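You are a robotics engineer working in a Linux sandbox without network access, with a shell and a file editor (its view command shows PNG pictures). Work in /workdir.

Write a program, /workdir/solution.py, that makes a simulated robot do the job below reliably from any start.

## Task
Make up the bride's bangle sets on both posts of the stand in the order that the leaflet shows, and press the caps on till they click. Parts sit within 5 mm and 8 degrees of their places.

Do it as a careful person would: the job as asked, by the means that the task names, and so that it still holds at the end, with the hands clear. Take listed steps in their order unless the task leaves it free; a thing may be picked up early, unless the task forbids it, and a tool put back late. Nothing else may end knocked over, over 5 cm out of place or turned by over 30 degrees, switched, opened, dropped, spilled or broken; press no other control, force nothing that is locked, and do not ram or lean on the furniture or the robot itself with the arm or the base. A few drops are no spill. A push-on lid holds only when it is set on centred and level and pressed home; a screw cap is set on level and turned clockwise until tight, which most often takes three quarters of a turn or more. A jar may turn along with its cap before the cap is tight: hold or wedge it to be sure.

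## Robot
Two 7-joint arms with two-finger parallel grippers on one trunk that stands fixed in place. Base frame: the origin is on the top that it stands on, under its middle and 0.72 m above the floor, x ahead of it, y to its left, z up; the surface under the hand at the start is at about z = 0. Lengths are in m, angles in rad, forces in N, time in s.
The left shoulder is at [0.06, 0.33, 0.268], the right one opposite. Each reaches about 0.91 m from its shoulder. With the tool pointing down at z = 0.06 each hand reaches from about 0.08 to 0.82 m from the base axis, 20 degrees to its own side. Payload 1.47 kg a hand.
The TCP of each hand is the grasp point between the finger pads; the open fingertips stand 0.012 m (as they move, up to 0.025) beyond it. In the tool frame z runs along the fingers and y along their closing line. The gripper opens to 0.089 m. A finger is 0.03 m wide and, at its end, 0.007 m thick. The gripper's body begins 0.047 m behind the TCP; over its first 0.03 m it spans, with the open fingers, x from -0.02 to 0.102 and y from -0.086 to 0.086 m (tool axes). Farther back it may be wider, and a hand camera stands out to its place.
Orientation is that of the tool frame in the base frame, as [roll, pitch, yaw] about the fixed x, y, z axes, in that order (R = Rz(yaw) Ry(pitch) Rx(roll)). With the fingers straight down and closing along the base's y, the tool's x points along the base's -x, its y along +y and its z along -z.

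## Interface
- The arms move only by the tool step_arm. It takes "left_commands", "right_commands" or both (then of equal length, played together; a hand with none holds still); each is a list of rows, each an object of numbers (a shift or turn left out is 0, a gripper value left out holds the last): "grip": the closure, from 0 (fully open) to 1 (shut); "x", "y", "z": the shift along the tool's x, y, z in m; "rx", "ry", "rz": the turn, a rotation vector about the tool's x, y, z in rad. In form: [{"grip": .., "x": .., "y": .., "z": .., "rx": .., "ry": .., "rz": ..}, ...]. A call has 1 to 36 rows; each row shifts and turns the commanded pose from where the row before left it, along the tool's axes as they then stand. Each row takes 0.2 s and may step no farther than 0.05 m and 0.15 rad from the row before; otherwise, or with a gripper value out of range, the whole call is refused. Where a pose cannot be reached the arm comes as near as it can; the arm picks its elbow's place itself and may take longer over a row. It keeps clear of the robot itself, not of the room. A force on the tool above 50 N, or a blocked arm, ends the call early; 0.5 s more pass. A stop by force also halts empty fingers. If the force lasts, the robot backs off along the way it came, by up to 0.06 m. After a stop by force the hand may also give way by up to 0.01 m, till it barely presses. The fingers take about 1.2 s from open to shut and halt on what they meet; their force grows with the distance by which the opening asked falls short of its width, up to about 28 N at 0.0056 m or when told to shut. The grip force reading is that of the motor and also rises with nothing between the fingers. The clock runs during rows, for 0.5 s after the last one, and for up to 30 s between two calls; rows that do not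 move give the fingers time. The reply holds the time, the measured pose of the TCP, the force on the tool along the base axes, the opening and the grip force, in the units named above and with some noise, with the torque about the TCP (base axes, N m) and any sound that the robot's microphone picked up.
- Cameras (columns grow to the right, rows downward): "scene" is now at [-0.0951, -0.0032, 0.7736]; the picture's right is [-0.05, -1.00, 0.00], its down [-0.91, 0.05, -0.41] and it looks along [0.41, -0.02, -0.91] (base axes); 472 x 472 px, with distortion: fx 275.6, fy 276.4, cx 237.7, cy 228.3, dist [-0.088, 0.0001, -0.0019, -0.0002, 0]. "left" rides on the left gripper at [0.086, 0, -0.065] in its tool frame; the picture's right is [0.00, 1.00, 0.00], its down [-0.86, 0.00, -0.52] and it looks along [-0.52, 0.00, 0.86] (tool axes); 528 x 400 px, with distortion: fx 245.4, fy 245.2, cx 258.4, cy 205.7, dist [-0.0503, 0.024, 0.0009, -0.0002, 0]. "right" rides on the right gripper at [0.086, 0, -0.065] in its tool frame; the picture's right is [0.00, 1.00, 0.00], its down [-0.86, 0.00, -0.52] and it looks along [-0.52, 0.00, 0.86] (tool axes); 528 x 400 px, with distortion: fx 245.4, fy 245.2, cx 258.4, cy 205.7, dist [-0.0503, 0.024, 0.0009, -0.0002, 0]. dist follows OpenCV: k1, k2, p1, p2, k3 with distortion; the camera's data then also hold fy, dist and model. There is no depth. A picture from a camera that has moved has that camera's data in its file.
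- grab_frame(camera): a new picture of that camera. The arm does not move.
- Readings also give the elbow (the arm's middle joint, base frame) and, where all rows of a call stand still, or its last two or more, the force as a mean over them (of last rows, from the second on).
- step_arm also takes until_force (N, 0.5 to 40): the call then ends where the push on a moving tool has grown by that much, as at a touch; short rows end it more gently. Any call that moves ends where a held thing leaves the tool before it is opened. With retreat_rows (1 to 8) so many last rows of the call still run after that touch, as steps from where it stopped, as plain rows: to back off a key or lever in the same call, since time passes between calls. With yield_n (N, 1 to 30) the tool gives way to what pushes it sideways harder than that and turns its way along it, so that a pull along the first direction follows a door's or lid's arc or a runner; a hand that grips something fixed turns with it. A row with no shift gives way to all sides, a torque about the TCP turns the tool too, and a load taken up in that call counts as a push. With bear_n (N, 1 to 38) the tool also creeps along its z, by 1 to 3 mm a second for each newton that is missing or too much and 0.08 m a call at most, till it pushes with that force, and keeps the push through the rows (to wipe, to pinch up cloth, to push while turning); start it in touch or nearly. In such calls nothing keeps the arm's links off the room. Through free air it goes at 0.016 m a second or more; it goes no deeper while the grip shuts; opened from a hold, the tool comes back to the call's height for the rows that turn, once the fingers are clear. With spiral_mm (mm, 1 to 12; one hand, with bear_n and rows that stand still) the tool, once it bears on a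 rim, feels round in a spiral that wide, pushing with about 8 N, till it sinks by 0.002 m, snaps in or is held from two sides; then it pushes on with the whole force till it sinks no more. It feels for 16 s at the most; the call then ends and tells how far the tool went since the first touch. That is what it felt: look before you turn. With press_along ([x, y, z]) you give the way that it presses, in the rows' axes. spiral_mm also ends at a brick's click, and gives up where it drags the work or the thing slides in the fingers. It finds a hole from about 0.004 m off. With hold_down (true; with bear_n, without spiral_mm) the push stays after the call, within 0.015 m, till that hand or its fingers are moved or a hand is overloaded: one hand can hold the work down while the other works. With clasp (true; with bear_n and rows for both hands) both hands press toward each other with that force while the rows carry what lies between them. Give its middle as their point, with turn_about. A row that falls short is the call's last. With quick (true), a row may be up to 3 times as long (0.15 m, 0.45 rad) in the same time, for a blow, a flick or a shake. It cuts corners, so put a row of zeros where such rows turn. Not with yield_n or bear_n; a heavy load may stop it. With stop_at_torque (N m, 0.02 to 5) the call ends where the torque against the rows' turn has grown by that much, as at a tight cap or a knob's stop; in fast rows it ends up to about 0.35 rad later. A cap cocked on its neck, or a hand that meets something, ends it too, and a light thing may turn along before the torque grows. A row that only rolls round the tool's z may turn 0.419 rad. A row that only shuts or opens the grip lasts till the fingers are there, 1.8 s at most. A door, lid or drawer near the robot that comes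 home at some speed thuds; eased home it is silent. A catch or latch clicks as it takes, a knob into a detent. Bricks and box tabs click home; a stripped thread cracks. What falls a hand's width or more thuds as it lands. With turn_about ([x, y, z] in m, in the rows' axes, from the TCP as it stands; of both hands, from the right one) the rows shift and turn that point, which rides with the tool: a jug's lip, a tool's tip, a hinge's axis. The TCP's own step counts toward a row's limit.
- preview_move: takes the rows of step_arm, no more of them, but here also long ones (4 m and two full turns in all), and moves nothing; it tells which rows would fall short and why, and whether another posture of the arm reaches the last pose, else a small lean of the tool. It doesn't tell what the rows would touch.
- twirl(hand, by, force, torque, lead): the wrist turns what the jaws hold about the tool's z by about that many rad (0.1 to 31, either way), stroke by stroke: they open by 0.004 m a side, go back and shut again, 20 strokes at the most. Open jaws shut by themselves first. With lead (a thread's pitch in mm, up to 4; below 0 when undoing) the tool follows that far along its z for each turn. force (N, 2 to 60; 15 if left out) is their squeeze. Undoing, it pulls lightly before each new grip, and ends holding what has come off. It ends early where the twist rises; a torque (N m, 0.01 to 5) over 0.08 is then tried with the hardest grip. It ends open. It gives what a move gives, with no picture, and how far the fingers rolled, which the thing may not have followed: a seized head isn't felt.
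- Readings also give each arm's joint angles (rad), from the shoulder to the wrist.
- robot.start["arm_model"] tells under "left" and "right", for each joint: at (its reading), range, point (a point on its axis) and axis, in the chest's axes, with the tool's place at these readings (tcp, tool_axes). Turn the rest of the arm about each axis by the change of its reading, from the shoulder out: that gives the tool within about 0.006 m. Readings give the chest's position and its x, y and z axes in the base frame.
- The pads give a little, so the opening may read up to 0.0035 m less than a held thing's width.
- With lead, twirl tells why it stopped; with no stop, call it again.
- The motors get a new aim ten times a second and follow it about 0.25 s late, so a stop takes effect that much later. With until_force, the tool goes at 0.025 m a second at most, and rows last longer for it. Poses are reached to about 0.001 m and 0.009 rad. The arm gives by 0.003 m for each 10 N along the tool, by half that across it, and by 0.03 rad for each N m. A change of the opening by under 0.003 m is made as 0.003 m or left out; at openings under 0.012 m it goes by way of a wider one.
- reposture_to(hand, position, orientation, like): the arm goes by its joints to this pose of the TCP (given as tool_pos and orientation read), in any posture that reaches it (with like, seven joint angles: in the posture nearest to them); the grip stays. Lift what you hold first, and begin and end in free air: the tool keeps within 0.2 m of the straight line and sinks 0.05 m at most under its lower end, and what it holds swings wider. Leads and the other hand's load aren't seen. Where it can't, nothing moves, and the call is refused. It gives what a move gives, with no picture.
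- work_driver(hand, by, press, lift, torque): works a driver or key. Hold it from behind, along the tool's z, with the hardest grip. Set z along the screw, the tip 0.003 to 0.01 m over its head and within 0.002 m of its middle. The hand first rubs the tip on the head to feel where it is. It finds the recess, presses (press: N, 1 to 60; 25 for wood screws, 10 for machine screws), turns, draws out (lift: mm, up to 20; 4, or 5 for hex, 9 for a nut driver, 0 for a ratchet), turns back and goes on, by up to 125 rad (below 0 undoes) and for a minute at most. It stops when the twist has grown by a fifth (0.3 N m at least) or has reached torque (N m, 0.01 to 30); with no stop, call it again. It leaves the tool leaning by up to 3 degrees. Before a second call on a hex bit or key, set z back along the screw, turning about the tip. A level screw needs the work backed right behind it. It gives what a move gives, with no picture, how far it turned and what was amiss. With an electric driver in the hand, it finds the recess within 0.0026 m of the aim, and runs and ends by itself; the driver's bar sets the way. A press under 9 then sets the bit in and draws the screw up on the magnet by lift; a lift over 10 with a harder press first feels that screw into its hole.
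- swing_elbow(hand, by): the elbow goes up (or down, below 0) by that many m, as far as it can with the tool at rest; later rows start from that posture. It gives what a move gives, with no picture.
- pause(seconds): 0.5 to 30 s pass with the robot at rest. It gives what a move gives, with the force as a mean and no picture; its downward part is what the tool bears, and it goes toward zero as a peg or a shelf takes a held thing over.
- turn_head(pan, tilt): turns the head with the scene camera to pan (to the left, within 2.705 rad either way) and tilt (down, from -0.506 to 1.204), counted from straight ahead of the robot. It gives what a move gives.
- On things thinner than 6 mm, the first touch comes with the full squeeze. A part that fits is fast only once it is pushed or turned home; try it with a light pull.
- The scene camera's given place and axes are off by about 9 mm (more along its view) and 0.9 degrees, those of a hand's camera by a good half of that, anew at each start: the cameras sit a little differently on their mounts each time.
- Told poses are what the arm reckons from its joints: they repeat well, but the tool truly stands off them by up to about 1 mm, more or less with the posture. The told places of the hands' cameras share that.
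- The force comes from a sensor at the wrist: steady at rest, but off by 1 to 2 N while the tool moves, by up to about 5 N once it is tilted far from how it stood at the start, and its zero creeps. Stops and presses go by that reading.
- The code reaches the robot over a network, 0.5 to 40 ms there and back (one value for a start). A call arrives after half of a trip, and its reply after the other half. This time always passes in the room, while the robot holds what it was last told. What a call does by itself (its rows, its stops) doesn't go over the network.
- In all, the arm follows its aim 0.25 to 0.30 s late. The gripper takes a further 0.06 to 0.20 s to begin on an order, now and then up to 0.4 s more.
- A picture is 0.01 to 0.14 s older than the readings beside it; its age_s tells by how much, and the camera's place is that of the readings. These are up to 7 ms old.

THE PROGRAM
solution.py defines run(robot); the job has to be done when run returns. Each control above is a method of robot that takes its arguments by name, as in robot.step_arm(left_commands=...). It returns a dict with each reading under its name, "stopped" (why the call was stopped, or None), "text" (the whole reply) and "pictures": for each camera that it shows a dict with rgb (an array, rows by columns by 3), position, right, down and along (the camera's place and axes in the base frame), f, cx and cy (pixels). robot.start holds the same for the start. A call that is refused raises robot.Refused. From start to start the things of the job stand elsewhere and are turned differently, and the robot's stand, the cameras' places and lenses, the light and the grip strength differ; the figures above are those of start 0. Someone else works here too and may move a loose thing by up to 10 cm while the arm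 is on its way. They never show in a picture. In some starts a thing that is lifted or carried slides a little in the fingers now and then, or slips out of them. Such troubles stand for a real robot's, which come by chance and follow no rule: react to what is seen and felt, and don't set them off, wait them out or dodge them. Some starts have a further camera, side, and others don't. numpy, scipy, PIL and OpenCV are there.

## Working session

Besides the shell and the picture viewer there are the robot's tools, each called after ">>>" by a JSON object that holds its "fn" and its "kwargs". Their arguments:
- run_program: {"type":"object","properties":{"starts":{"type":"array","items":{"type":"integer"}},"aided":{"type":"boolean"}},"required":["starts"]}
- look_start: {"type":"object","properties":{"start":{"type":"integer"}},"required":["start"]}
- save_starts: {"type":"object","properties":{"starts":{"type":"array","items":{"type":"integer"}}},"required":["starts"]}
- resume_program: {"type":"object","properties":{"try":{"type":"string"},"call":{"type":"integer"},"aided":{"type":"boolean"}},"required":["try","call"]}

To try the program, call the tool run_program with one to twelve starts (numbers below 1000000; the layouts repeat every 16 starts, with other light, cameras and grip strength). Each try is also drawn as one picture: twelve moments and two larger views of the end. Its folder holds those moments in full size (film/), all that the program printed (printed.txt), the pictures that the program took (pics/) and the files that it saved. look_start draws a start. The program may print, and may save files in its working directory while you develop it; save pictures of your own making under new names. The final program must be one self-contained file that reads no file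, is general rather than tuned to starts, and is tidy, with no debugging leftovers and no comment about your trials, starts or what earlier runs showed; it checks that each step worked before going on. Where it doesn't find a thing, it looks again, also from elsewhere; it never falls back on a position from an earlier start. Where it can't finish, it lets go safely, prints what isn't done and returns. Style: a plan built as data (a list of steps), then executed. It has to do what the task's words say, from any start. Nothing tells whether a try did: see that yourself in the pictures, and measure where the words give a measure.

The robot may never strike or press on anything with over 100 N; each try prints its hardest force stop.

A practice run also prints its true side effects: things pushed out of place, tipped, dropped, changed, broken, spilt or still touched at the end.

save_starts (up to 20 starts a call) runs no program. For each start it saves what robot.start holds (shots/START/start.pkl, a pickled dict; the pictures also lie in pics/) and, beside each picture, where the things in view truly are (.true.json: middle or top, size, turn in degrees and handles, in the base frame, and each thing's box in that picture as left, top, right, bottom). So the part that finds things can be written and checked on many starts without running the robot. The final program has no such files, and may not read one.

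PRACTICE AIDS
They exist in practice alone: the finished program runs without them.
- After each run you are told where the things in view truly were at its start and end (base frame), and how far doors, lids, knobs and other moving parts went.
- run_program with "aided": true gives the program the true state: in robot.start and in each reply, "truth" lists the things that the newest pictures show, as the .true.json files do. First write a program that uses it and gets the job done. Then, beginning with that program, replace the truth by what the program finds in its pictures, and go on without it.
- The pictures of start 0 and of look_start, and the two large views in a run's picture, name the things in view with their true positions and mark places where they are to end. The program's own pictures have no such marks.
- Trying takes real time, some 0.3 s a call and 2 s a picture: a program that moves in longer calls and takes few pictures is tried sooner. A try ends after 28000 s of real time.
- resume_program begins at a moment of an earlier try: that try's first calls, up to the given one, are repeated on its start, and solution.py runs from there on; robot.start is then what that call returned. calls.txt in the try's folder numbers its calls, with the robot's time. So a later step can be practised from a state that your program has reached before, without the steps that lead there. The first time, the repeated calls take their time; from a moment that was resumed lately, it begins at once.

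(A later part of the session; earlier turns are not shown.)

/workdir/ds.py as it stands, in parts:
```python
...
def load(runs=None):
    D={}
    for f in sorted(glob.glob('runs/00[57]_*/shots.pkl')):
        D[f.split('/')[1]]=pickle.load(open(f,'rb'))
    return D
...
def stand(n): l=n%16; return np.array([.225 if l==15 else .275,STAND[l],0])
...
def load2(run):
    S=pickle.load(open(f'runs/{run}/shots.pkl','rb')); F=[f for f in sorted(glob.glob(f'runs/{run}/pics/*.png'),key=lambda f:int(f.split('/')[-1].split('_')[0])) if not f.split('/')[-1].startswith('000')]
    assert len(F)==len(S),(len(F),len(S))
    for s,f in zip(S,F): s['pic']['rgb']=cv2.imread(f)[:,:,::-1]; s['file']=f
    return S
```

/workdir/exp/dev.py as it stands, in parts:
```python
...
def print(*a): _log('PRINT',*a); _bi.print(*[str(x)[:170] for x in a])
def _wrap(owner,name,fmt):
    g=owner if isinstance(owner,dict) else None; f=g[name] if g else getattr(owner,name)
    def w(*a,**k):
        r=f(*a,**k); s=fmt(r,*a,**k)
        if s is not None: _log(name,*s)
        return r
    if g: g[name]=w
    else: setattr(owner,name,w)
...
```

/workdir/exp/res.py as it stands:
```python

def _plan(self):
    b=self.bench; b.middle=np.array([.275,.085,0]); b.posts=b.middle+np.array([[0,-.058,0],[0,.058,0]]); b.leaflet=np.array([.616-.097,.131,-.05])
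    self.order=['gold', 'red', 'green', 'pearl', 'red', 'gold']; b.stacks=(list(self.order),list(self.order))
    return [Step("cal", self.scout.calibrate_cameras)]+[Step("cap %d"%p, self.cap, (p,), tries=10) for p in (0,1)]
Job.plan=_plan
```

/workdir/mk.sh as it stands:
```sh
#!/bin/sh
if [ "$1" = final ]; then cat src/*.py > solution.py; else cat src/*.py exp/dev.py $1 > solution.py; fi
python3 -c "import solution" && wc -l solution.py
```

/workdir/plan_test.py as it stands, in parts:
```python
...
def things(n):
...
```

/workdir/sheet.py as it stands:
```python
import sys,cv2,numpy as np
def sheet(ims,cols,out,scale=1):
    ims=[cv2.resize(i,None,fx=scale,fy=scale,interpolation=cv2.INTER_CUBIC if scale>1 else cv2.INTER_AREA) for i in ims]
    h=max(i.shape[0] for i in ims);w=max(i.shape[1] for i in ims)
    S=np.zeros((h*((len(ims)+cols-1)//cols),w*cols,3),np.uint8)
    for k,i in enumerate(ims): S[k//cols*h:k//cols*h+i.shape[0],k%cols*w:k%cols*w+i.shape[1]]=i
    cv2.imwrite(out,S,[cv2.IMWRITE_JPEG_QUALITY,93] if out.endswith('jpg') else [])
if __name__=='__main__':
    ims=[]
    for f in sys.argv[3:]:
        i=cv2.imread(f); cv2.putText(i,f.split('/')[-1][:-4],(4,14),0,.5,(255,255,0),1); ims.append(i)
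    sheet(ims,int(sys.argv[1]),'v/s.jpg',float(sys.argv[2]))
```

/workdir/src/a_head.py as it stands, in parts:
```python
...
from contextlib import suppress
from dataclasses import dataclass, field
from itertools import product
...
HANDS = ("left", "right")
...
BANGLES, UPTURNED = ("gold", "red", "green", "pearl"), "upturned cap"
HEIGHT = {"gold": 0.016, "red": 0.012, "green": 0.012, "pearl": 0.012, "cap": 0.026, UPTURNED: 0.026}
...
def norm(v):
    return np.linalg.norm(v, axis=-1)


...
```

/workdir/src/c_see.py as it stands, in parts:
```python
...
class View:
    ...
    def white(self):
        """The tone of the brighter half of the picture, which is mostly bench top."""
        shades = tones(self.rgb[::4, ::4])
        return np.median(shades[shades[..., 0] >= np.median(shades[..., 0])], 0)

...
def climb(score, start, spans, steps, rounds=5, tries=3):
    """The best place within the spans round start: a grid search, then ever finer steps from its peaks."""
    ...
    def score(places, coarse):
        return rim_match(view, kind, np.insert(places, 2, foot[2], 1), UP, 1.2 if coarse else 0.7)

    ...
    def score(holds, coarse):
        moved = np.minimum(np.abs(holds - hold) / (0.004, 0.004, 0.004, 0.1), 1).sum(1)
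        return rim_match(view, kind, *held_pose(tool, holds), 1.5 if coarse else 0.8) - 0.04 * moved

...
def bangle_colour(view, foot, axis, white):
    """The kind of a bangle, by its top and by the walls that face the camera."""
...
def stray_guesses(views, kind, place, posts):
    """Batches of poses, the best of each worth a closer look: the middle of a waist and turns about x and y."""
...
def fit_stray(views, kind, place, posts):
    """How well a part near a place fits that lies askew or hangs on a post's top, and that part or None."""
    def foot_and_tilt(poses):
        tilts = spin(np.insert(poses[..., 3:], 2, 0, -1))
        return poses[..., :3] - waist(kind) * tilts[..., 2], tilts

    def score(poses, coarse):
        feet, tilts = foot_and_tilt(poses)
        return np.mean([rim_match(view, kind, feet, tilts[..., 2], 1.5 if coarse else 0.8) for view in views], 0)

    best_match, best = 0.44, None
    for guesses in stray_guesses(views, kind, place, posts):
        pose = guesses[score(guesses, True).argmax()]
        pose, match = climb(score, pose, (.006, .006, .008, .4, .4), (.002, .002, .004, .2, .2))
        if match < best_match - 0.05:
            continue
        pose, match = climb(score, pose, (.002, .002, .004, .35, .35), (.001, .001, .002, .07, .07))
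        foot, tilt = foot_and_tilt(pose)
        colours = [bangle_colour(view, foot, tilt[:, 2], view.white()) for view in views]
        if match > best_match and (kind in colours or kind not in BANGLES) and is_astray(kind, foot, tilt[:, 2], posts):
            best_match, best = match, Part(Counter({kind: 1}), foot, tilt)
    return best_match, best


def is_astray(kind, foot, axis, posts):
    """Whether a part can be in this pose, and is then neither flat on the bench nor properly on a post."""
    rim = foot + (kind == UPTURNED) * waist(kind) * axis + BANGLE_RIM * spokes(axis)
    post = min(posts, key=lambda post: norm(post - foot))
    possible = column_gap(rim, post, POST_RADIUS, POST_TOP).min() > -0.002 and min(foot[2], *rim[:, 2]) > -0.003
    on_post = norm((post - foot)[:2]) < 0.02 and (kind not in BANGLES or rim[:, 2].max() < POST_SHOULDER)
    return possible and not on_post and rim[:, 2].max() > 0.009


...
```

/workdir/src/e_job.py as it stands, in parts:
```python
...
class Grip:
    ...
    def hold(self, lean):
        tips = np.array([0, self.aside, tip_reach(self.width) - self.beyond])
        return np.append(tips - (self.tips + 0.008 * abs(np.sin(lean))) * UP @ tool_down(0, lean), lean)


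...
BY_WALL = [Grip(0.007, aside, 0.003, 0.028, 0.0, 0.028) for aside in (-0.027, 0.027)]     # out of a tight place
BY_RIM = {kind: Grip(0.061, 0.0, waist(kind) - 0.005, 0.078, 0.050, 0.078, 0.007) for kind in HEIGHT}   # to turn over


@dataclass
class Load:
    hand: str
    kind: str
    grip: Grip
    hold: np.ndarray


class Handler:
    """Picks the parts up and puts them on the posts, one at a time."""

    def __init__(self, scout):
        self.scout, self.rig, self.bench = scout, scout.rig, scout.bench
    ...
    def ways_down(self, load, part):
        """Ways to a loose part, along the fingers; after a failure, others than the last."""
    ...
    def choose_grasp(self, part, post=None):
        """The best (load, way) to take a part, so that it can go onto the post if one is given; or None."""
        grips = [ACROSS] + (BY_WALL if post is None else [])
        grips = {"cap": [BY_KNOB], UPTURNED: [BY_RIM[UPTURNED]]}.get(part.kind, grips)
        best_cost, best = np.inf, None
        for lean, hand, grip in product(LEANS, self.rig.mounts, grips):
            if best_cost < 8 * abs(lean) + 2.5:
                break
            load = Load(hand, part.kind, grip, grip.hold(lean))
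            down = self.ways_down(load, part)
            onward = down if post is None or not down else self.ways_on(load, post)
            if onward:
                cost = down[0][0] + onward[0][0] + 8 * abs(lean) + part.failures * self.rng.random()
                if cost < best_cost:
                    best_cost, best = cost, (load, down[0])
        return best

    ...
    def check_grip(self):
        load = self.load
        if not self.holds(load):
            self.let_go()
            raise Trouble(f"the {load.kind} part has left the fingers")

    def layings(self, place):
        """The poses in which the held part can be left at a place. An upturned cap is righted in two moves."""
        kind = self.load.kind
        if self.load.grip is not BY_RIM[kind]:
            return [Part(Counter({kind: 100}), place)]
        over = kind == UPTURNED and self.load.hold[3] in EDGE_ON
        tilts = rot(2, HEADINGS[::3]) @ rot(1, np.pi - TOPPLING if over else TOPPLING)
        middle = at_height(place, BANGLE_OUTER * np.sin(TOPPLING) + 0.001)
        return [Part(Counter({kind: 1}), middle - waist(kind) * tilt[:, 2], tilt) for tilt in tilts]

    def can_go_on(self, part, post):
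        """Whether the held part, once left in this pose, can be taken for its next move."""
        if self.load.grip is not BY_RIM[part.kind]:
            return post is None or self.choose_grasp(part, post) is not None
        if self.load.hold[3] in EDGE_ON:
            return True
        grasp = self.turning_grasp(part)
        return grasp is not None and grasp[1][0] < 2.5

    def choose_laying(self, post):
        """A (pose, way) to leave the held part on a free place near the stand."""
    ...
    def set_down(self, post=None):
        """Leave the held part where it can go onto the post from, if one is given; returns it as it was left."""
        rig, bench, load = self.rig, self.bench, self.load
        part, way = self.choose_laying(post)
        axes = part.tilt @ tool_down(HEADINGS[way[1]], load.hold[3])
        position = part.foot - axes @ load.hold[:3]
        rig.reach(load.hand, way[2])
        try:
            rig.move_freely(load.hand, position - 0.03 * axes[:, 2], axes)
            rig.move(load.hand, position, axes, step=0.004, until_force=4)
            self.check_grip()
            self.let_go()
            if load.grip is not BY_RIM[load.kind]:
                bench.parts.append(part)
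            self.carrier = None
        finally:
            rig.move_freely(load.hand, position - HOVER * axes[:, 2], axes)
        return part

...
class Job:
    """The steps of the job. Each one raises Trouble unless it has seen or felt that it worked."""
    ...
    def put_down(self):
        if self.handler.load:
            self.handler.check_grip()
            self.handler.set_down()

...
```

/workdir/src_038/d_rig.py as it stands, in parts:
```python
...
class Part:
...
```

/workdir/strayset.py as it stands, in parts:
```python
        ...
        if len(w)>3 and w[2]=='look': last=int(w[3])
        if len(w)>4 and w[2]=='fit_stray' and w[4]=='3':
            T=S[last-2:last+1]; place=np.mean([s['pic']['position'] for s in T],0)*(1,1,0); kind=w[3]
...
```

>>> {"fn": "run_program", "kwargs": {"starts": [3,10,15], "aided": true}}

```text
start 3: the program ran to its end; ended at 573 s after 315 calls; force stops 0; side effects: none; picture: runs/039_start3/film.png
truly, at the start (base frame, m): kara bangle middle [0.015, 0.181, 0.008], turned -51.0 degrees; kara bangle middle [0.22, -0.391, 0.008], turned 8.0 degrees; lac bangle middle [0.434, -0.215, 0.006], turned 95.0 degrees; lac bangle middle [0.443, 0.337, 0.006], turned 86.0 degrees; lac bangle middle [0.331, -0.382, 0.006], turned -89.0 degrees; lac bangle middle [0.218, 0.291, 0.006], turned -111.0 degrees; pearl bangle middle [0.11, -0.202, 0.006], turned -5.0 degrees; pearl bangle middle [0.404, 0.104, 0.006], turned 176.0 degrees; lac bangle middle [0.314, -0.184, 0.006], turned -121.0 degrees; lac bangle middle [0.232, 0.172, 0.006], turned 26.0 degrees; kara bangle middle [0.553, 0.261, 0.008], turned -45.0 degrees; kara bangle middle [0.212, -0.194, 0.008], turned 2.0 degrees; post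 cap middle [0.342, 0.211, 0.013], turned 90.0 degrees; post cap middle [0.135, 0.031, 0.013], turned -118.0 degrees; leaflet middle [0.616, -0.028, 0.133], turned -90.0 degrees; candle middle [0.385, 0.545, 0.039], turned -180.0 degrees
truly, at the end (base frame, m): kara bangle middle [0.015, 0.181, 0.008], turned -51.0 degrees; kara bangle middle [0.22, -0.391, 0.008], turned 8.0 degrees; lac bangle middle [0.434, -0.215, 0.006], turned 95.0 degrees; lac bangle middle [0.443, 0.337, 0.006], turned 86.0 degrees; lac bangle middle [0.331, -0.382, 0.006], turned -89.0 degrees; lac bangle middle [0.218, 0.291, 0.006], turned -111.0 degrees; pearl bangle middle [0.105, -0.211, 0.006], turned -6.0 degrees; pearl bangle middle [0.404, 0.104, 0.006], turned 176.0 degrees; lac bangle middle [0.314, -0.184, 0.006], turned -121.0 degrees; lac bangle middle [0.232, 0.172, 0.006], turned 26.0 degrees; kara bangle middle [0.553, 0.261, 0.008], turned -45.0 degrees; kara bangle middle [0.213, -0.196, 0.008], turned 2.0 degrees; post cap middle [0.275, -0.073, 0.116], turned 60.0 degrees; post cap middle [0.275, 0.043, 0.116], turned 0.0 degrees; bridal bangle stand middle [0.275, -0.015, 0.057], turned -90.0 degrees; leaflet middle [0.616, -0.028, 0.133], turned -90.0 degrees
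The leaflet shows, from the bottom up: gold, red, green, pearl, red, gold
press a cap onto the right post: the cap part has left the fingers
press a cap onto the left post: the cap part has left the fingers
press a cap onto the left post: the cap part has left the fingers
press a cap onto the left post: the cap part has left the fingers
press a cap onto the left post: the cap part has left the fingers
Both bangle sets are made up.

start 10: the program ran to its end; ended at 642 s after 272 calls; force stops 0; side effects: none; picture: runs/039_start10/film.png
truly, at the start (base frame, m): kara bangle middle [0.05, 0.134, 0.008], turned 80.0 degrees; kara bangle middle [0.178, -0.12, 0.008], turned -30.0 degrees; lac bangle middle [0.292, -0.132, 0.006], turned -115.0 degrees; lac bangle middle [0.323, 0.351, 0.006], turned -62.0 degrees; lac bangle middle [0.27, -0.36, 0.006], turned 117.0 degrees; lac bangle middle [0.443, 0.49, 0.006], turned 50.0 degrees; pearl bangle middle [0.415, -0.11, 0.006], turned 128.0 degrees; pearl bangle middle [0.388, 0.234, 0.006], turned 46.0 degrees; lac bangle middle [0.402, -0.01, 0.006], turned 166.0 degrees; lac bangle middle [0.079, 0.497, 0.006], turned -112.0 degrees; kara bangle middle [0.393, 0.096, 0.008], turned 137.0 degrees; kara bangle middle [0.296, -0.229, 0.008], turned -70.0 degrees; post cap middle [0.152, 0.06, 0.013], turned 102.0 degrees; post cap middle [0.056, -0.203, 0.013], turned 44.0 degrees; candle middle [0.445, 0.645, 0.039], turned 180.0 degrees; candle middle [0.385, 0.645, 0.039], turned 180.0 degrees
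truly, at the end (base frame, m): kara bangle middle [0.05, 0.134, 0.008], turned 80.0 degrees; kara bangle middle [0.178, -0.12, 0.008], turned -30.0 degrees; lac bangle middle [0.292, -0.132, 0.006], turned -115.0 degrees; lac bangle middle [0.323, 0.351, 0.006], turned -62.0 degrees; lac bangle middle [0.27, -0.36, 0.006], turned 117.0 degrees; lac bangle middle [0.443, 0.49, 0.006], turned 50.0 degrees; pearl bangle middle [0.415, -0.11, 0.006], turned 128.0 degrees; pearl bangle middle [0.388, 0.234, 0.006], turned 46.0 degrees; lac bangle middle [0.402, -0.01, 0.006], turned 166.0 degrees; lac bangle middle [0.079, 0.497, 0.006], turned -112.0 degrees; kara bangle middle [0.393, 0.096, 0.008], turned 137.0 degrees; kara bangle middle [0.296, -0.229, 0.008], turned -70.0 degrees; post cap middle [0.242, -0.081, 0.013], turned -63.0 degrees; post cap middle [0.056, -0.203, 0.013], turned 44.0 degrees; bridal bangle stand middle [0.275, 0.085, 0.057], turned -90.0 degrees; leaflet middle [0.631, 0.036, 0.133], turned -90.0 degrees
The leaflet shows, from the bottom up: gold, red, green, pearl, red, gold
press a cap onto the right post: the cap part has left the fingers
press a cap onto the right post: the fingers missed the cap part
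press a cap onto the right post: the fingers missed the cap part
press a cap onto the right post: the fingers missed the cap part
press a cap onto the right post: the fingers missed the cap part
press a cap onto the right post: the fingers missed the cap part
press a cap onto the right post: the fingers missed the cap part
press a cap onto the right post: the fingers missed the cap part
press a cap onto the right post: the fingers missed the cap part
press a cap onto the right post: the fingers missed the cap part
Not done: press a cap onto the right post; press a cap onto the left post

start 15: the program ran to its end; ended at 478 s after 153 calls; force stops 0; side effects: none; picture: runs/039_start15/film.png
truly, at the start (base frame, m): kara bangle middle [0.281, -0.28, 0.008], turned 143.0 degrees; kara bangle middle [0.232, -0.756, 0.008], turned -108.0 degrees; lac bangle middle [0.388, -0.552, 0.006], turned -172.0 degrees; lac bangle middle [0.319, -0.159, 0.006], turned -141.0 degrees; lac bangle middle [0.373, -0.441, 0.006], turned -67.0 degrees; lac bangle middle [0.055, -0.105, 0.006], turned 135.0 degrees; pearl bangle middle [0.352, -0.674, 0.006], turned 160.0 degrees; pearl bangle middle [0.219, -0.136, 0.006], turned -87.0 degrees; lac bangle middle [0.122, -0.828, 0.006], turned -92.0 degrees; lac bangle middle [0.232, 0.005, 0.006], turned -74.0 degrees; kara bangle middle [0.04, -0.441, 0.008], turned 80.0 degrees; kara bangle middle [0.417, -0.844, 0.008], turned -161.0 degrees; post cap middle [0.067, -0.214, 0.013], turned 116.0 degrees; post cap middle [0.1, -0.612, 0.013], turned -8.0 degrees; candle middle [0.395, 0.095, 0.039], turned 180.0 degrees; candle middle [0.335, 0.095, 0.039], turned 180.0 degrees
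truly, at the end (base frame, m): kara bangle middle [0.281, -0.28, 0.008], turned 143.0 degrees; lac bangle middle [0.388, -0.552, 0.006], turned -172.0 degrees; lac bangle middle [0.319, -0.159, 0.006], turned -141.0 degrees; lac bangle middle [0.373, -0.441, 0.006], turned -67.0 degrees; lac bangle middle [0.055, -0.105, 0.006], turned 135.0 degrees; pearl bangle middle [0.352, -0.674, 0.006], turned 160.0 degrees; pearl bangle middle [0.219, -0.136, 0.006], turned -87.0 degrees; lac bangle middle [0.232, 0.005, 0.006], turned -74.0 degrees; kara bangle middle [0.04, -0.441, 0.008], turned 80.0 degrees; post cap middle [0.067, -0.214, 0.013], turned 116.0 degrees; post cap middle [0.229, -0.463, 0.037], turned 12.0 degrees; bridal bangle stand middle [0.225, -0.465, 0.057], turned -90.0 degrees; leaflet middle [0.56, -0.399, 0.133], turned -95.0 degrees; henna night plate middle [0.255, 0.375, 0.011], turned -90.0 degrees; candle middle [0.335, 0.155, 0.039], turned 180.0 degrees; leaflet middle [0.554, 0.375, 0.133], turned -90.0 degrees
The leaflet shows, from the bottom up: gold, red, green, pearl, red, gold
press a cap onto the right post: the cap part has left the fingers
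press a cap onto the right post: the cap part has come to rest out of reach
press a cap onto the right post: the cap part has come to rest out of reach
press a cap onto the right post: the cap part has come to rest out of reach
press a cap onto the right post: the cap part has come to rest out of reach
press a cap onto the right post: the cap part has come to rest out of reach
press a cap onto the right post: the cap part has come to rest out of reach
press a cap onto the right post: the cap part has come to rest out of reach
press a cap onto the right post: the cap part has come to rest out of reach
press a cap onto the right post: the cap part has come to rest out of reach
Not done: press a cap onto the right post; press a cap onto the left post
```

```bash
cd /workdir && for n in 3 10 15; do echo == $n; grep "DROP\|fit_stray\|choose_laying\|PRINT press\|move .* off" runs/039_start$n/log.txt | cut -c1-7,13-150 | head -$([ $n = 3 ] && echo 60 || echo 11); done
```

```text
== 3
  78.7 move right off [-0.8 -0.1  0.2] F [0.2 0.  0. ]
  88.7 DROP cap 0 0.25 [([0.066, 0.226, 0.013], 0), ([-0.148, -0.14, 0.013], 0)]
  90.3 PRINT press a cap onto the right post: the cap part has left the fingers
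 101.8 fit_stray cap 3 0.44 None
 101.8 fit_stray upturned_cap 3 0.44 None
 145.2 move right off [ 0.3 -0.4  0.3] F [ 0.1  0.1 -0.3]
 156.1 move right off [ 0.2 -0.2 -4.6] F [-0.8  0.8 -0.7]
 178.9 move right off [-0.3  0.6  0.6] F [-0.2  0.1 -0.4]
 189.3 DROP cap 1 0.4 [([-0.001, -0.058, 0.116], 0), ([-0.158, -0.079, 0.013], 0)]
 190.9 PRINT press a cap onto the left post: the cap part has left the fingers
 202.8 fit_stray cap 3 0.44 None
 202.8 fit_stray upturned_cap 3 0.44 None
 255.0 move right off [-0.1 -0.8 -0. ] F [-0.2  0.4  0.2]
 266.1 DROP cap 1 0.9 [([-0.001, -0.058, 0.116], 0), ([-0.191, 0.023, 0.013], 0)]
 267.8 PRINT press a cap onto the left post: the cap part has left the fingers
 278.7 fit_stray cap 3 0.44 None
 278.7 fit_stray upturned_cap 3 0.44 None
 333.3 move right off [ 0.1  0.3 -0.7] F [-0.1  0.7 -0.3]
 343.7 DROP cap 1 0.4 [([-0.001, -0.058, 0.116], 0), ([-0.166, -0.004, 0.013], 0)]
 345.2 PRINT press a cap onto the left post: the cap part has left the fingers
 355.7 fit_stray cap 3 0.44 None
 355.7 fit_stray upturned_cap 3 0.44 None
 414.8 fit_stray cap 3 0.44 None
 414.8 fit_stray upturned_cap 3 0.44 None
 442.8 move right off [-0.3 -0.5  0.3] F [-0.1  0.4 -0.1]
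 453.6 DROP cap 1 0.85 [([-0.001, -0.058, 0.116], 0), ([-0.194, 0.032, 0.013], 0)]
 455.1 PRINT press a cap onto the left post: the cap part has left the fingers
 465.6 fit_stray cap 3 0.44 None
 465.6 fit_stray upturned_cap 3 0.44 None
 522.7 fit_stray cap 3 0.44 None
 522.7 fit_stray upturned_cap 3 0.44 None
 550.8 move right off [ 0.6 -0.9 -0.6] F [-0.3  0.6  0.2]
 561.6 move right off [ -4.4  -0.1 -10. ] F [0.  0.5 0.1]
== 10
  94.0 move right off [ 0.3  0.2 -0.2] F [ 0.2 -0.1  0. ]
 106.2 DROP cap 0 0.75 [([-0.033, -0.165, 0.013], 0), ([-0.219, -0.287, 0.013], 0)]
 107.8 PRINT press a cap onto the right post: the cap part has left the fingers
 127.4 fit_stray cap 3 0.59 (array([ 0.125, -0.098,  0.024]), 7)
 127.4 fit_stray upturned_cap 3 0.44 None
 166.6 move right off [-1.2 -0.3 -0.5] F [ 0.3 -0.4  0.5]
 171.2 PRINT press a cap onto the right post: the fingers missed the cap part
 186.8 fit_stray cap 3 0.60 (array([ 0.125, -0.098,  0.024]), 7)
 186.8 fit_stray upturned_cap 3 0.44 None
 227.3 move right off [-1.   0.1 -0.3] F [ 0.4 -0.5  0.6]
 232.0 PRINT press a cap onto the right post: the fingers missed the cap part
== 15
  80.1 move right off [-0.4 -0.2 -0.1] F [-0.1 -0.2 -0.1]
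  90.9 DROP cap 0 0.4 [([-0.157, 0.251, 0.013], 0), ([0.005, 0.002, 0.037], 132)]
  92.5 PRINT press a cap onto the right post: the cap part has left the fingers
 104.9 fit_stray cap 3 0.50 (array([0.15 , 0.024, 0.022]), 8)
 104.9 fit_stray upturned_cap 3 0.61 (array([0.004, 0.002, 0.037]), 50)
 104.9 PRINT press a cap onto the right post: the cap part has come to rest out of reach
 147.7 fit_stray cap 3 0.49 (array([0.15 , 0.024, 0.022]), 8)
 147.7 fit_stray upturned_cap 3 0.61 (array([0.004, 0.002, 0.037]), 50)
 147.7 PRINT press a cap onto the right post: the cap part has come to rest out of reach
 190.5 fit_stray cap 3 0.49 (array([0.15 , 0.024, 0.022]), 7)
 190.5 fit_stray upturned_cap 3 0.60 (array([0.004, 0.002, 0.037]), 50)
```

```bash
cd /workdir && cat > mkres.py <<'E'
import pickle,numpy as np,sys
T={}
for run in sys.argv[1:]:
    S=pickle.load(open(f'runs/{run}/shots.pkl','rb')); s=S[-1]
    T[run]=dict(posts=s['posts'].tolist(),leaflet=np.asarray(s['leaflet']).tolist(),stacks=s['stacks'],mounts={x['hand']:x['mount'].tolist() for x in S if x['mount'] is not None})
    print(run,open(f'runs/{run}/calls.txt').read().strip().split('\n')[-1])
open('exp/res.py','w').write(f'''
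_T={T}
def _plan(self):
    b=self.bench; s=_T[_RUN]; b.posts=np.array(s['posts']); b.middle=b.posts.mean(0); b.leaflet=np.array(s['leaflet'])
    b.stacks=tuple(s['stacks']); self.rig.mounts={{h:np.array(m) for h,m in s['mounts'].items()}}; self.order=['gold','red','green','pearl','red','gold']
    return _p0(self)[4+len(b.stacks[0])+len(b.stacks[1]):][:2]
_p0=Job.plan; Job.plan=_plan
_wrap(Handler,'choose_laying',lambda r,s,p:(s.load.hand,s.load.hold[3],r[0].kind,r[0].foot,round(np.degrees(np.arccos(r[0].tilt[2,2]))),round(float(r[1][0]),1)))
_RUN={sys.argv[1]!r}
''')
E
python3 mkres.py 038_start3 && ./mk.sh exp/res.py; tail -qn1 runs/038_start{8,9,14}/calls.txt
```

```text
038_start3 847 1371.2 s step_arm
1769 solution.py
1253 2287.3 s step_arm
713 1242.8 s step_arm
952 1730.7 s step_arm
```

>>> {"fn": "resume_program", "kwargs": {"try": "038_start3", "call": 847, "aided": true}}

```text
start 3: the program ran to its end; ended at 1672 s after 135 calls; force stops 0; side effects: none; picture: runs/040_start3/film.png
truly, at the start (base frame, m): kara bangle middle [0.015, 0.181, 0.008], turned -51.0 degrees; kara bangle middle [0.22, -0.391, 0.008], turned 8.0 degrees; lac bangle middle [0.434, -0.215, 0.006], turned 95.0 degrees; lac bangle middle [0.443, 0.337, 0.006], turned 86.0 degrees; lac bangle middle [0.331, -0.382, 0.006], turned -89.0 degrees; lac bangle middle [0.218, 0.291, 0.006], turned -111.0 degrees; pearl bangle middle [0.11, -0.202, 0.006], turned -5.0 degrees; pearl bangle middle [0.404, 0.104, 0.006], turned 176.0 degrees; lac bangle middle [0.314, -0.184, 0.006], turned -121.0 degrees; lac bangle middle [0.232, 0.172, 0.006], turned 26.0 degrees; kara bangle middle [0.553, 0.261, 0.008], turned -45.0 degrees; kara bangle middle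 [0.212, -0.194, 0.008], turned 2.0 degrees; post cap middle [0.342, 0.211, 0.013], turned 90.0 degrees; post cap middle [0.135, 0.031, 0.013], turned -118.0 degrees; leaflet middle [0.616, -0.028, 0.133], turned -90.0 degrees; candle middle [0.385, 0.545, 0.039], turned -180.0 degrees
truly, at the end (base frame, m): kara bangle middle [0.274, 0.044, 0.028], turned 31.0 degrees; kara bangle middle [0.275, -0.074, 0.092], turned 160.0 degrees; lac bangle middle [0.275, -0.073, 0.078], turned 106.0 degrees; lac bangle middle [0.275, 0.044, 0.078], turned 37.0 degrees; lac bangle middle [0.275, -0.073, 0.054], turned -25.0 degrees; lac bangle middle [0.277, 0.043, 0.054], turned 62.0 degrees; pearl bangle middle [0.276, -0.073, 0.066], turned -79.0 degrees; pearl bangle middle [0.277, 0.042, 0.066], turned 49.0 degrees; lac bangle middle [0.274, -0.072, 0.042], turned -102.0 degrees; lac bangle middle [0.275, 0.044, 0.042], turned -92.0 degrees; kara bangle middle [0.275, 0.043, 0.092], turned -80.0 degrees; kara bangle middle [0.276, -0.072, 0.028], turned 42.0 degrees; post cap middle [0.275, -0.073, 0.116], turned 60.0 degrees; post cap middle [0.275, 0.043, 0.116], turned 88.0 degrees; bridal bangle stand middle [0.275, -0.015, 0.057], turned -90.0 degrees; leaflet middle [0.616, -0.028, 0.133], turned -90.0 degrees
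press a cap onto the left post: the cap part is not where it was seen
press a cap onto the left post: stopped in row 5 (left hand): the held thing left the tool; the commanded pose is now the measured one
press a cap onto the left post: the upturned cap part has left the fingers
Both bangle sets are made up.
```

```bash
cd /workdir && grep -v "TEXT\|HOP\| look \|look_for" runs/040_start3/log.txt | cut -c1-7,13-400 | sed 's/the commanded pose[^[]*//' | cut -c1-250| head -40; cat > tr.py <<'E'
from ds import *
import sys
S=pickle.load(open(f'runs/{sys.argv[1]}/shots.pkl','rb')); last=None
for i,s in enumerate(S):
    x=[(t['centre'],t['tilt']) for t in s['truth'] or [] if sys.argv[2] in t['name'] and t['centre'][2]<.035]
    if x and x!=last: print(i,s['state']['time_s'],s['tag'][-2],x); last=x
E
python3 tr.py 040_start3 cap
```

```text
1377.7 choose_grasp cap [ 0.1728 -0.1941  0.    ] 1 ('left', 0.0, 0.0, 3.5)
1384.5 PRINT press a cap onto the left post: the cap part is not where it was seen
1402.8 fit_stray cap 3 0.47 (array([-0.088, -0.183,  0.034]), 5)
1402.8 fit_stray upturned_cap 3 0.75 (array([-0.089, -0.184,  0.013]), 3)
1402.8 choose_grasp upturned cap [ 0.1864 -0.1997  0.    ] None ('left', 0.0, 0.0, 0.8)
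1436.3 move left off [ 0.2 -0.4  0.7] F [-0.9  0.2 -1. ]
1439.9 choose_laying left 0.0 upturned cap [0.38   0.1226 0.0077] 48 1.2
1452.8 move left off [ 1.   0.3 -0.4] F [-0.7  0.  -1.4]
1470.8 fit_stray cap 3 0.44 None
1470.8 fit_stray upturned_cap 3 0.67 (array([0.104, 0.148, 0.016]), 44)
1502.5 move left off [-0.1 -0.7 -0.6] F [-1.  -0.2 -1. ]
1506.5 call step_arm stopped in row 5 (left hand): the held thing left the tool; [array([-1.1,  0.2, -1. ]), array([-0.2,  1.1,  0.1])] [0.05, 0.0452] [array([0.4155, 0.0565, 0.1486]), array([ 0.3   , -0.3297,  0.3801])]
1506.5 PRINT press a cap onto the left post: stopped in row 5 (left hand): the held thing left the tool; 
1506.5 choose_laying left -1.4 upturned cap [0.3675 0.1278 0.0401] 132 0.6
1515.1 move left off [0.4 0.8 0.2] F [-0.4  0.2 -1. ]
1518.1 PRINT press a cap onto the left post: the upturned cap part has left the fingers
1530.3 fit_stray cap 3 0.53 (array([0.089, 0.031, 0.029]), 46)
1530.3 fit_stray upturned_cap 3 0.74 (array([0.103, 0.036, 0.017]), 50)
1567.7 move left off [ 0.1 -0.2 -0. ] F [-0.6  0.  -0.7]
1571.8 choose_laying left -1.4 upturned cap [0.3675 0.1278 0.0401] 132 0.8
1581.1 move left off [ 0.4 -0.4 -0.8] F [0.2 2.  1.6]
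1601.4 fit_stray cap 3 0.44 None
1601.4 fit_stray upturned_cap 3 0.44 None
1639.6 choose_grasp cap [0.3958 0.1492 0.    ] 1 ('right', 0.0, 0.0, 0.1)
1650.7 move right off [-0.4  0.1  1.2] F [-0.4  0.9  0.2]
1656.9 fit_held cap 0.50 [-0.6 -0.1 -0.3  0. ]
1656.9 fit_post 1 post 0.64 [0.2757 0.0427] [ 0.3 -0.6]
1660.9 call step_arm stopped in row 6 (right hand): the force on the tool changed by as much as was asked; [array([-0.8, -0.2, -0.7]), array([-0.3,  0.9,  0.1])] [0.0785, 0.022] [array([0.2811, 0.4235, 0.3804]), array([0.2754, 0.0431, 0.1505])]
1660.9 move right off [ -0.5  -0.5 -10.3] F [-0.3  0.9  0.1]
1666.0 call step_arm None snap [array([-0.74, -0.21, -0.71]), array([-4.72, -7.53, 17.87])] [0.0785, 0.022] [array([0.281 , 0.4235, 0.3805]), array([0.2763, 0.0435, 0.14  ])]
1671.3 fit_post 1 cap 0.63 [0.2756 0.043 ] [-0.1  0.3]
1671.3 fit_post 1 cap 0.63 [0.2756 0.043 ] [0. 0.]
1672.5 PRINT Both bangle sets are made up.
0 1374.4 search [([0.186, -0.199, 0.013], 180)]
7 1461.4 find_stray [([0.379, 0.133, 0.017], 132)]
10 1520.7 find_stray [([0.377, 0.021, 0.017], 132)]
13 1592.0 find_stray [([0.394, 0.149, 0.013], 0)]
```

```bash
cd /workdir && python3 - <<'E'
def sub(f,a,b):
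    s=open(f).read(); assert s.count(a)==1,(f,a,s.count(a)); open(f,'w').write(s.replace(a,b))
J='src/e_job.py'
sub(J,"0.078, 0.050, 0.078, 0.007)","0.078, 0.050, 0.078, 0.013)")
sub(J,"""        part, way = self.choose_laying(post)
""","""        self.check_grip()
        part, way = self.choose_laying(post)
""")
sub(J,"""            self.handler.check_grip()
            self.handler.set_down()""","""            self.handler.set_down()""")
E
python3 t41.py | grep -c "TROUBLE\|UNREACH\|LOOP"; python3 mkres.py 038_start9 && ./mk.sh exp/res.py
```

```text
3
038_start9 713 1242.8 s step_arm
1769 solution.py
```

>>> {"fn": "resume_program", "kwargs": {"try": "038_start9", "call": 713, "aided": true}}

```text
start 9: the program ran to its end; ended at 1513 s after 143 calls; force stops 0; side effects: none; picture: runs/041_start9/film.png
truly, at the start (base frame, m): kara bangle middle [0.229, -0.317, 0.008], turned -50.0 degrees; kara bangle middle [0.171, -0.577, 0.008], turned 97.0 degrees; lac bangle middle [0.109, -0.846, 0.006], turned 32.0 degrees; lac bangle middle [0.34, -0.113, 0.006], turned 24.0 degrees; lac bangle middle [0.251, -0.677, 0.006], turned 168.0 degrees; lac bangle middle [0.106, -0.225, 0.006], turned 48.0 degrees; pearl bangle middle [0.06, -0.629, 0.006], turned 133.0 degrees; pearl bangle middle [0.355, -0.212, 0.006], turned 159.0 degrees; lac bangle middle [0.264, -0.956, 0.006], turned 166.0 degrees; lac bangle middle [0.141, -0.069, 0.006], turned 96.0 degrees; kara bangle middle [0.385, -0.402, 0.008], turned -80.0 degrees; kara bangle middle [0.41, -0.644, 0.008], turned -56.0 degrees; post cap middle [0.156, -0.457, 0.013], turned -42.0 degrees; post cap middle [0.342, -0.773, 0.013], turned 101.0 degrees; candle middle [0.385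, 0.045, 0.039], turned -180.0 degrees; candle middle [0.445, 0.045, 0.039], turned -180.0 degrees
truly, at the end (base frame, m): kara bangle middle [0.275, -0.458, 0.092], turned -95.0 degrees; kara bangle middle [0.274, -0.573, 0.028], turned -171.0 degrees; lac bangle middle [0.275, -0.572, 0.042], turned 63.0 degrees; lac bangle middle [0.275, -0.458, 0.042], turned -50.0 degrees; lac bangle middle [0.275, -0.573, 0.054], turned 178.0 degrees; lac bangle middle [0.275, -0.458, 0.054], turned 21.0 degrees; pearl bangle middle [0.276, -0.459, 0.066], turned -44.0 degrees; pearl bangle middle [0.275, -0.575, 0.066], turned 70.0 degrees; lac bangle middle [0.275, -0.572, 0.078], turned 178.0 degrees; lac bangle middle [0.275, -0.457, 0.078], turned 92.0 degrees; kara bangle middle [0.275, -0.458, 0.028], turned -93.0 degrees; kara bangle middle [0.275, -0.573, 0.092], turned 177.0 degrees; post cap middle [0.275, -0.457, 0.116], turned -104.0 degrees; post cap middle [0.275, -0.573, 0.116], turned 86.0 degrees; bridal bangle stand middle [0.275, -0.515, 0.057], turned -90.0 degrees; leaflet middle [0.614, -0.578, 0.133], turned -93.0 degrees
press a cap onto the left post: the cap part is not where it was seen
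Both bangle sets are made up.
```

```bash
cd /workdir && python3 tr.py 041_start9 cap; grep "fit_stray up\|choose_laying\| off \|LEANT" runs/041_start9/log.txt | cut -c1-7,13-130;  python3 t41.py | grep "TROUBLE\|UNREACH\|LOOP"; python3 mkres.py 038_start14 && ./mk.sh exp/res.py
```

```text
1 1252.9 search [([0.342, -0.773, 0.013], 0)]
2 1256.8 look_again [([0.15, -0.603, 0.013], 180), ([0.342, -0.773, 0.013], 0)]
3 1266.4 put_on [([0.15, -0.603, 0.013], 180)]
15 1378.0 find_stray [([0.38, -0.365, 0.017], 131)]
18 1431.4 find_stray [([0.127, -0.554, 0.013], 0)]
1260.4 move right off [-0.6 -0.3  0.6] F [ 0.4 -0.3  0.5]
1270.4 move right off [-0.2  0.2 -9.4] F [ 0.7 -0.5  0.3]
1325.8 fit_stray upturned_cap 3 0.78 (array([-0.125, -0.089,  0.012]), 2)
1354.7 move right off [-0.5 -0.5  0.4] F [ 0.3 -0.1  0.7]
1358.8 choose_laying right 0.0 upturned cap [ 0.38   -0.3775  0.0077] 48 1.0
1369.8 move right off [ 0.3  1.  -0.3] F [-0.5 -1.2  2. ]
1387.2 fit_stray upturned_cap 3 0.70 (array([0.105, 0.15 , 0.016]), 46)
1412.0 move right off [ 0.6 -0.5 -0.4] F [1.1 0.1 1.3]
1415.8 choose_laying right -1.4 upturned cap [ 0.1525 -0.5273  0.0401] 132 0.9
1425.6 move right off [ 0.1 -1.2 -0.1] F [0.4 0.  1.1]
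1441.0 fit_stray upturned_cap 3 0.44 None
1491.4 move right off [0.1 1.1 0.3] F [ 0.9 -0.7  1.3]
1501.8 move right off [ 0.1 -0.  -1.2] F [ 0.  -0.5  1.8]
1: up l0°g27 l48°g30 r52°g23 r37°g-2 8s | side TROUBLE no clear route for the left arm l50°g22 l37°g-2 6s | edge l18°g16 l33°g21 1s
3: up TROUBLE no clear route for the left arm l0°g36 l48°g41 l52°g32 l37°g-2 8s | side r35°g14 r52°g42 1s | edge r31°g36 r33°g21 1s
11: up l0°g26 l48°g42 l33°g18 l52°g34 2s | side l35°g18 l52°g34 1s | edge TROUBLE no clear route for the left arm l10°g37 l33°g21 1s
038_start14 952 1730.7 s step_arm
1769 solution.py
```

>>> {"fn": "resume_program", "kwargs": {"try": "038_start14", "call": 952, "aided": true}}

```text
start 14: the program ran to its end; ended at 2048 s after 191 calls; force stops 0; side effects: none; picture: runs/042_start14/film.png
truly, at the start (base frame, m): kara bangle middle [0.094, 0.499, 0.008], turned -178.0 degrees; kara bangle middle [0.231, -0.283, 0.008], turned -28.0 degrees; lac bangle middle [0.471, -0.182, 0.006], turned -161.0 degrees; lac bangle middle [0.148, 0.203, 0.006], turned 111.0 degrees; lac bangle middle [0.425, -0.303, 0.006], turned 173.0 degrees; lac bangle middle [0.388, 0.364, 0.006], turned -175.0 degrees; pearl bangle middle [0.131, 0.114, 0.006], turned 179.0 degrees; pearl bangle middle [0.184, 0.345, 0.006], turned -170.0 degrees; lac bangle middle [0.418, -0.017, 0.006], turned 139.0 degrees; lac bangle middle [0.226, 0.44, 0.006], turned -94.0 degrees; kara bangle middle [0.402, 0.181, 0.008], turned -111.0 degrees; kara bangle middle [0.12, -0.105, 0.008], turned -84.0 degrees; post cap middle [0.1, 0.005, 0.013], turned -29.0 degrees; post cap middle [0.216, -0.144, 0.013], turned 62.0 degrees; candle middle [0.445, 0.645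, 0.039], turned 180.0 degrees; candle middle [0.385, 0.645, 0.039], turned 180.0 degrees
truly, at the end (base frame, m): kara bangle middle [0.094, 0.499, 0.008], turned -178.0 degrees; kara bangle middle [0.275, 0.028, 0.092], turned -43.0 degrees; lac bangle middle [0.275, 0.143, 0.078], turned 28.0 degrees; lac bangle middle [0.276, 0.143, 0.042], turned -107.0 degrees; lac bangle middle [0.276, 0.144, 0.054], turned 105.0 degrees; lac bangle middle [0.275, 0.025, 0.054], turned 126.0 degrees; pearl bangle middle [0.275, 0.142, 0.066], turned 59.0 degrees; pearl bangle middle [0.275, 0.027, 0.066], turned -140.0 degrees; lac bangle middle [0.276, 0.026, 0.042], turned 167.0 degrees; lac bangle middle [0.275, 0.027, 0.078], turned 100.0 degrees; kara bangle middle [0.275, 0.142, 0.028], turned 135.0 degrees; kara bangle middle [0.275, 0.026, 0.028], turned -83.0 degrees; post cap middle [0.1, 0.005, 0.013], turned -29.0 degrees; post cap middle [0.216, -0.15, 0.013], turned 63.0 degrees; bridal bangle stand middle [0.275, 0.085, 0.057], turned -90.0 degrees; leaflet middle [0.614, 0.1, 0.133], turned -85.0 degrees
thread bangle 5 onto the left post: the red part is not where it was seen
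thread bangle 5 onto the left post: the fingers missed the red part
Both bangle sets are made up.
```

```bash
cd /workdir && python3 tr.py 042_start14 lac; grep "fit_stray\|choose_\| off \|LEANT\|PRINT" runs/042_start14/log.txt | cut -c1-7,13-130 | head -20; python3 mkres.py 038_start8 && ./mk.sh exp/res.py
```

```text
0 1736.0 search [([0.298, -0.064, 0.031], 90)]
30 1934.5 find_stray [([0.432, -0.011, 0.006], 0)]
1794.0 choose_grasp red [ 0.2973 -0.0366  0.    ] 1 ('left', 0.0, -0.4, 3.9)
1801.3 PRINT thread bangle 5 onto the left post: the red part is not where it was seen
1879.5 fit_stray red 3 0.56 (array([ 0.023, -0.148,  0.032]), 90)
1909.6 move left off [ 0.4 -0.5 -0. ] F [ 0.1 -0.5  0.7]
1913.2 choose_laying left 1.7 red [ 0.4369 -0.0032  0.0198] 48 0.8
1923.2 move left off [-0.  -0.2 -5.2] F [1.1 1.3 1.3]
1945.4 fit_stray red 3 0.55 (array([ 0.159, -0.095,  0.02 ]), 1)
1945.4 choose_grasp red [ 0.434  -0.0099  0.0137] None ('right', 0.0, 0.0, 0.1)
1973.2 move right off [-0.3 -0.3 -0.4] F [-0.6  0.9  1.8]
1978.5 PRINT thread bangle 5 onto the left post: the fingers missed the red part
1990.3 choose_grasp red [ 0.4321 -0.0105  0.    ] 1 ('right', 0.0, 0.0, 0.1)
2001.0 move right off [-0.3 -0.   0.7] F [-0.4  0.8  2. ]
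2015.8 move right off [-0.3 -0.5 -0. ] F [0.1 0.9 2.7]
2020.0 choose_grasp gold [ 0.2298 -0.2833  0.    ] 0 ('left', 0.0, 0.0, 0.2)
2031.6 move left off [-0.1 -0.6  0.4] F [ 0.5 -0.2  0.4]
2042.9 move left off [-0.7 -0.3 -0.1] F [ 0.2 -0.2 -0.5]
2048.4 PRINT Both bangle sets are made up.
038_start8 1253 2287.3 s step_arm
1769 solution.py
```

>>> {"fn": "resume_program", "kwargs": {"try": "038_start8", "call": 1253, "aided": true}}

```text
start 8: the program ran to its end; ended at 3234 s after 468 calls; force stops 0; side effects: none; picture: runs/043_start8/film.png
truly, at the start (base frame, m): kara bangle middle [0.246, 0.222, 0.008], turned 40.0 degrees; kara bangle middle [0.205, -0.602, 0.008], turned -18.0 degrees; lac bangle middle [0.404, -0.155, 0.006], turned 63.0 degrees; lac bangle middle [0.169, 0.075, 0.006], turned -91.0 degrees; lac bangle middle [0.259, -0.332, 0.006], turned 125.0 degrees; lac bangle middle [0.37, 0.345, 0.006], turned -35.0 degrees; pearl bangle middle [0.443, -0.525, 0.006], turned -67.0 degrees; pearl bangle middle [0.381, 0.02, 0.006], turned -178.0 degrees; lac bangle middle [0.259, -0.47, 0.006], turned -100.0 degrees; lac bangle middle [0.268, 0.322, 0.006], turned 162.0 degrees; kara bangle middle [0.095, -0.078, 0.008], turned -14.0 degrees; kara bangle middle [0.473, -0.425, 0.008], turned 135.0 degrees; post cap middle [0.367, 0.117, 0.013], turned -162.0 degrees; post cap middle [0.397, -0.255, 0.013], turned 41.0 degrees; leaflet middle [0.609, -0.114, 0.133], turned -96.0 degrees; bridal bangle stand middle [0.275, -0.115, 0.057], turned -90.0 degrees
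truly, at the end (base frame, m): 
press a cap onto the left post: the cap part is not where it was seen
press a cap onto the left post: the cap part has come to rest out of reach
press a cap onto the left post: the cap part has come to rest out of reach
press a cap onto the left post: the cap part has come to rest out of reach
press a cap onto the left post: the cap part has come to rest out of reach
press a cap onto the left post: the cap part has come to rest out of reach
press a cap onto the left post: the cap part has come to rest out of reach
press a cap onto the left post: the cap part has come to rest out of reach
press a cap onto the left post: the cap part has come to rest out of reach
press a cap onto the left post: the cap part has come to rest out of reach
Not done: press a cap onto the left post
```

```bash
cd /workdir && python3 - <<'E'
def between(f,a,b,new):
    s=open(f).read(); i=s.index(a); j=s.index(b,i); open(f,'w').write(s[:i]+new+s[j:])
between('src/c_see.py','    best_match, best = 0.44, None\n    for guesses','def is_astray','''    fits = []
    for guesses in stray_guesses(views, kind, place, posts):
        pose = guesses[score(guesses, True).argmax()]
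        pose, match = climb(score, pose, (.006, .006, .008, .4, .4), (.002, .002, .004, .2, .2))
        if match > 0.39:
            fits.append(climb(score, pose, (.002, .002, .004, .35, .35), (.001, .001, .002, .07, .07)))
    fits.sort(key=lambda fit: -fit[1])
    for rank, (pose, match) in enumerate(fits):
        if match < 0.44 or any(norm((pose - better)[:2]) < 0.008 and better[2] < 0.012 for better, _ in fits[:rank]):
            continue                # a poor fit, or one that a part lying flat at that place explains better
        foot, tilt = foot_and_tilt(pose)
        colours = [bangle_colour(view, foot, tilt[:, 2], view.white()) for view in views]
        if (kind in colours or kind not in BANGLES) and is_astray(kind, foot, tilt[:, 2], posts):
            return match, Part(Counter({kind: 1}), foot, tilt)
    return 0.0, None


''')
E
./mk.sh final; python3 - <<'E'
s=open('/workdir/strayset.py').read()
s=s.replace("w[4]=='3':","w[4]=='3' and 'upturned' not in w[3]:")
open('/workdir/strayset.py','w').write(s)
s=open('/workdir/ds.py').read()
s=s.replace("    assert len(F)==len(S)","    if len(F)==len(S)+1 and int(run[:3]) in (35,37): F=F[1:]\n    assert len(F)==len(S)")
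open('/workdir/ds.py','w').write(s)
E
python3 strayset.py; grep "fit_stray up" runs/043_start8/log.txt | head -3
cat > t42.py <<'E'
from plan_test import *
n=8
class R: start=pickle.load(open(f'shots/{n}/start.pkl','rb'))
job=Job(R); rig=job.rig; b=job.bench; H=job.handler
b.middle=stand(n); b.posts=b.middle+np.array([[0,-.058,0],[0,.058,0]]); _,b.leaflet=things(n); rig.mounts=dict.fromkeys(HANDS,0)
o=['gold','red','pearl','green','red','gold']; b.stacks=(o+['cap'],o)
for x in (.213,.205,.195):
  p=Part(Counter({UPTURNED:1}),np.array([x,-.17,0]))
  for beyond in (.013,.003):
    g=Grip(.061,0,.019,.078,.05,.078,beyond)
    print(x,beyond,[(h[0],round(float(l),2),round(float(w[0][0]),1)) for h in HANDS for l in np.arange(-.6,.81,.1) for w in [H.ways_down(Load(h,UPTURNED,g,g.hold(l)),p)] if w])
E
python3 t42.py
```

```text
1697 solution.py
97 60 26
2424.6 1879 fit_stray upturned_cap 3 0.70 (array([-0.063, -0.054,  0.012]), 3)
2522.3 1985 fit_stray upturned_cap 3 0.68 (array([-0.062, -0.054,  0.012]), 2)
2620.4 2091 fit_stray upturned_cap 3 0.70 (array([-0.063, -0.054,  0.012]), 4)
0.213 0.013 []
0.213 0.003 [('l', -0.2, 3.5), ('r', -0.6, 4.8), ('r', -0.5, 5.1), ('r', -0.3, 5.1), ('r', -0.2, 5.1), ('r', 0.7, 5.5), ('r', 0.8, 5.0)]
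0.205 0.013 [('r', 0.8, 5.4)]
0.205 0.003 [('l', -0.6, 4.1), ('l', -0.1, 3.8), ('l', 0.6, 4.8), ('r', -0.6, 3.9), ('r', -0.5, 4.3), ('r', -0.4, 4.8), ('r', -0.3, 5.0), ('r', -0.2, 5.1), ('r', -0.1, 5.2), ('r', 0.6, 5.3), ('r', 0.7, 4.2), ('r', 0.8, 3.6)]
0.195 0.013 [('l', 0.7, 6.0), ('r', -0.6, 4.7), ('r', -0.0, 5.2), ('r', 0.7, 4.8), ('r', 0.8, 4.3)]
0.195 0.003 [('l', -0.6, 2.8), ('l', -0.5, 4.2), ('l', -0.4, 4.0), ('l', -0.1, 3.5), ('l', -0.0, 3.9), ('l', 0.1, 4.5), ('l', 0.5, 4.5), ('l', 0.6, 3.1), ('r', -0.6, 2.9), ('r', -0.5, 3.4), ('r', -0.4, 3.9), ('r', -0.3, 4.4), ('r', -0.2, 4.9), ('r', -0.1, 4.6), ('r', -0.0, 5.1), ('r', 0.5, 4.8), ('r', 0.6, 3.6), ('r', 0.7, 3.1), ('r', 0.8, 2.7)]
```

```bash
cd /workdir && python3 - <<'E'
def sub(f,a,b,n=1):
    s=open(f).read(); assert s.count(a)==n,(f,a,s.count(a)); open(f,'w').write(s.replace(a,b))
J='src/e_job.py'
sub(J,"""for kind in HEIGHT}   # to turn over
""","""for kind in HEIGHT}   # to turn over
BY_RIM_SHALLOW = replace(BY_RIM[UPTURNED], beyond=0.003)
""")
sub('src/a_head.py',"from dataclasses import dataclass, field","from dataclasses import dataclass, field, replace")
sub(J,"UPTURNED: [BY_RIM[UPTURNED]]}","UPTURNED: [BY_RIM[UPTURNED], BY_RIM_SHALLOW]}")
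sub(J,"""                cost = down[0][0] + onward[0][0] + 8 * abs(lean) + part.failures * self.rng.random()
""","""                cost = down[0][0] + onward[0][0] + 8 * abs(lean) + (grip is not grips[0])
                cost += part.failures * self.rng.random()
""")
sub(J,"""    hold: np.ndarray

""","""    hold: np.ndarray

    @property
    def to_turn(self):
        return self.grip in (*BY_RIM.values(), BY_RIM_SHALLOW)

""")
sub(J,"if self.load.grip is not BY_RIM[kind]:","if not self.load.to_turn:")
sub(J,"if self.load.grip is not BY_RIM[part.kind]:","if not self.load.to_turn:")
sub(J,"if load.grip is not BY_RIM[load.kind]:","if not load.to_turn:")
E
./mk.sh exp/res.py && (python3 t40.py > t40.out 2>&1 &)
```

```text
1778 solution.py
```

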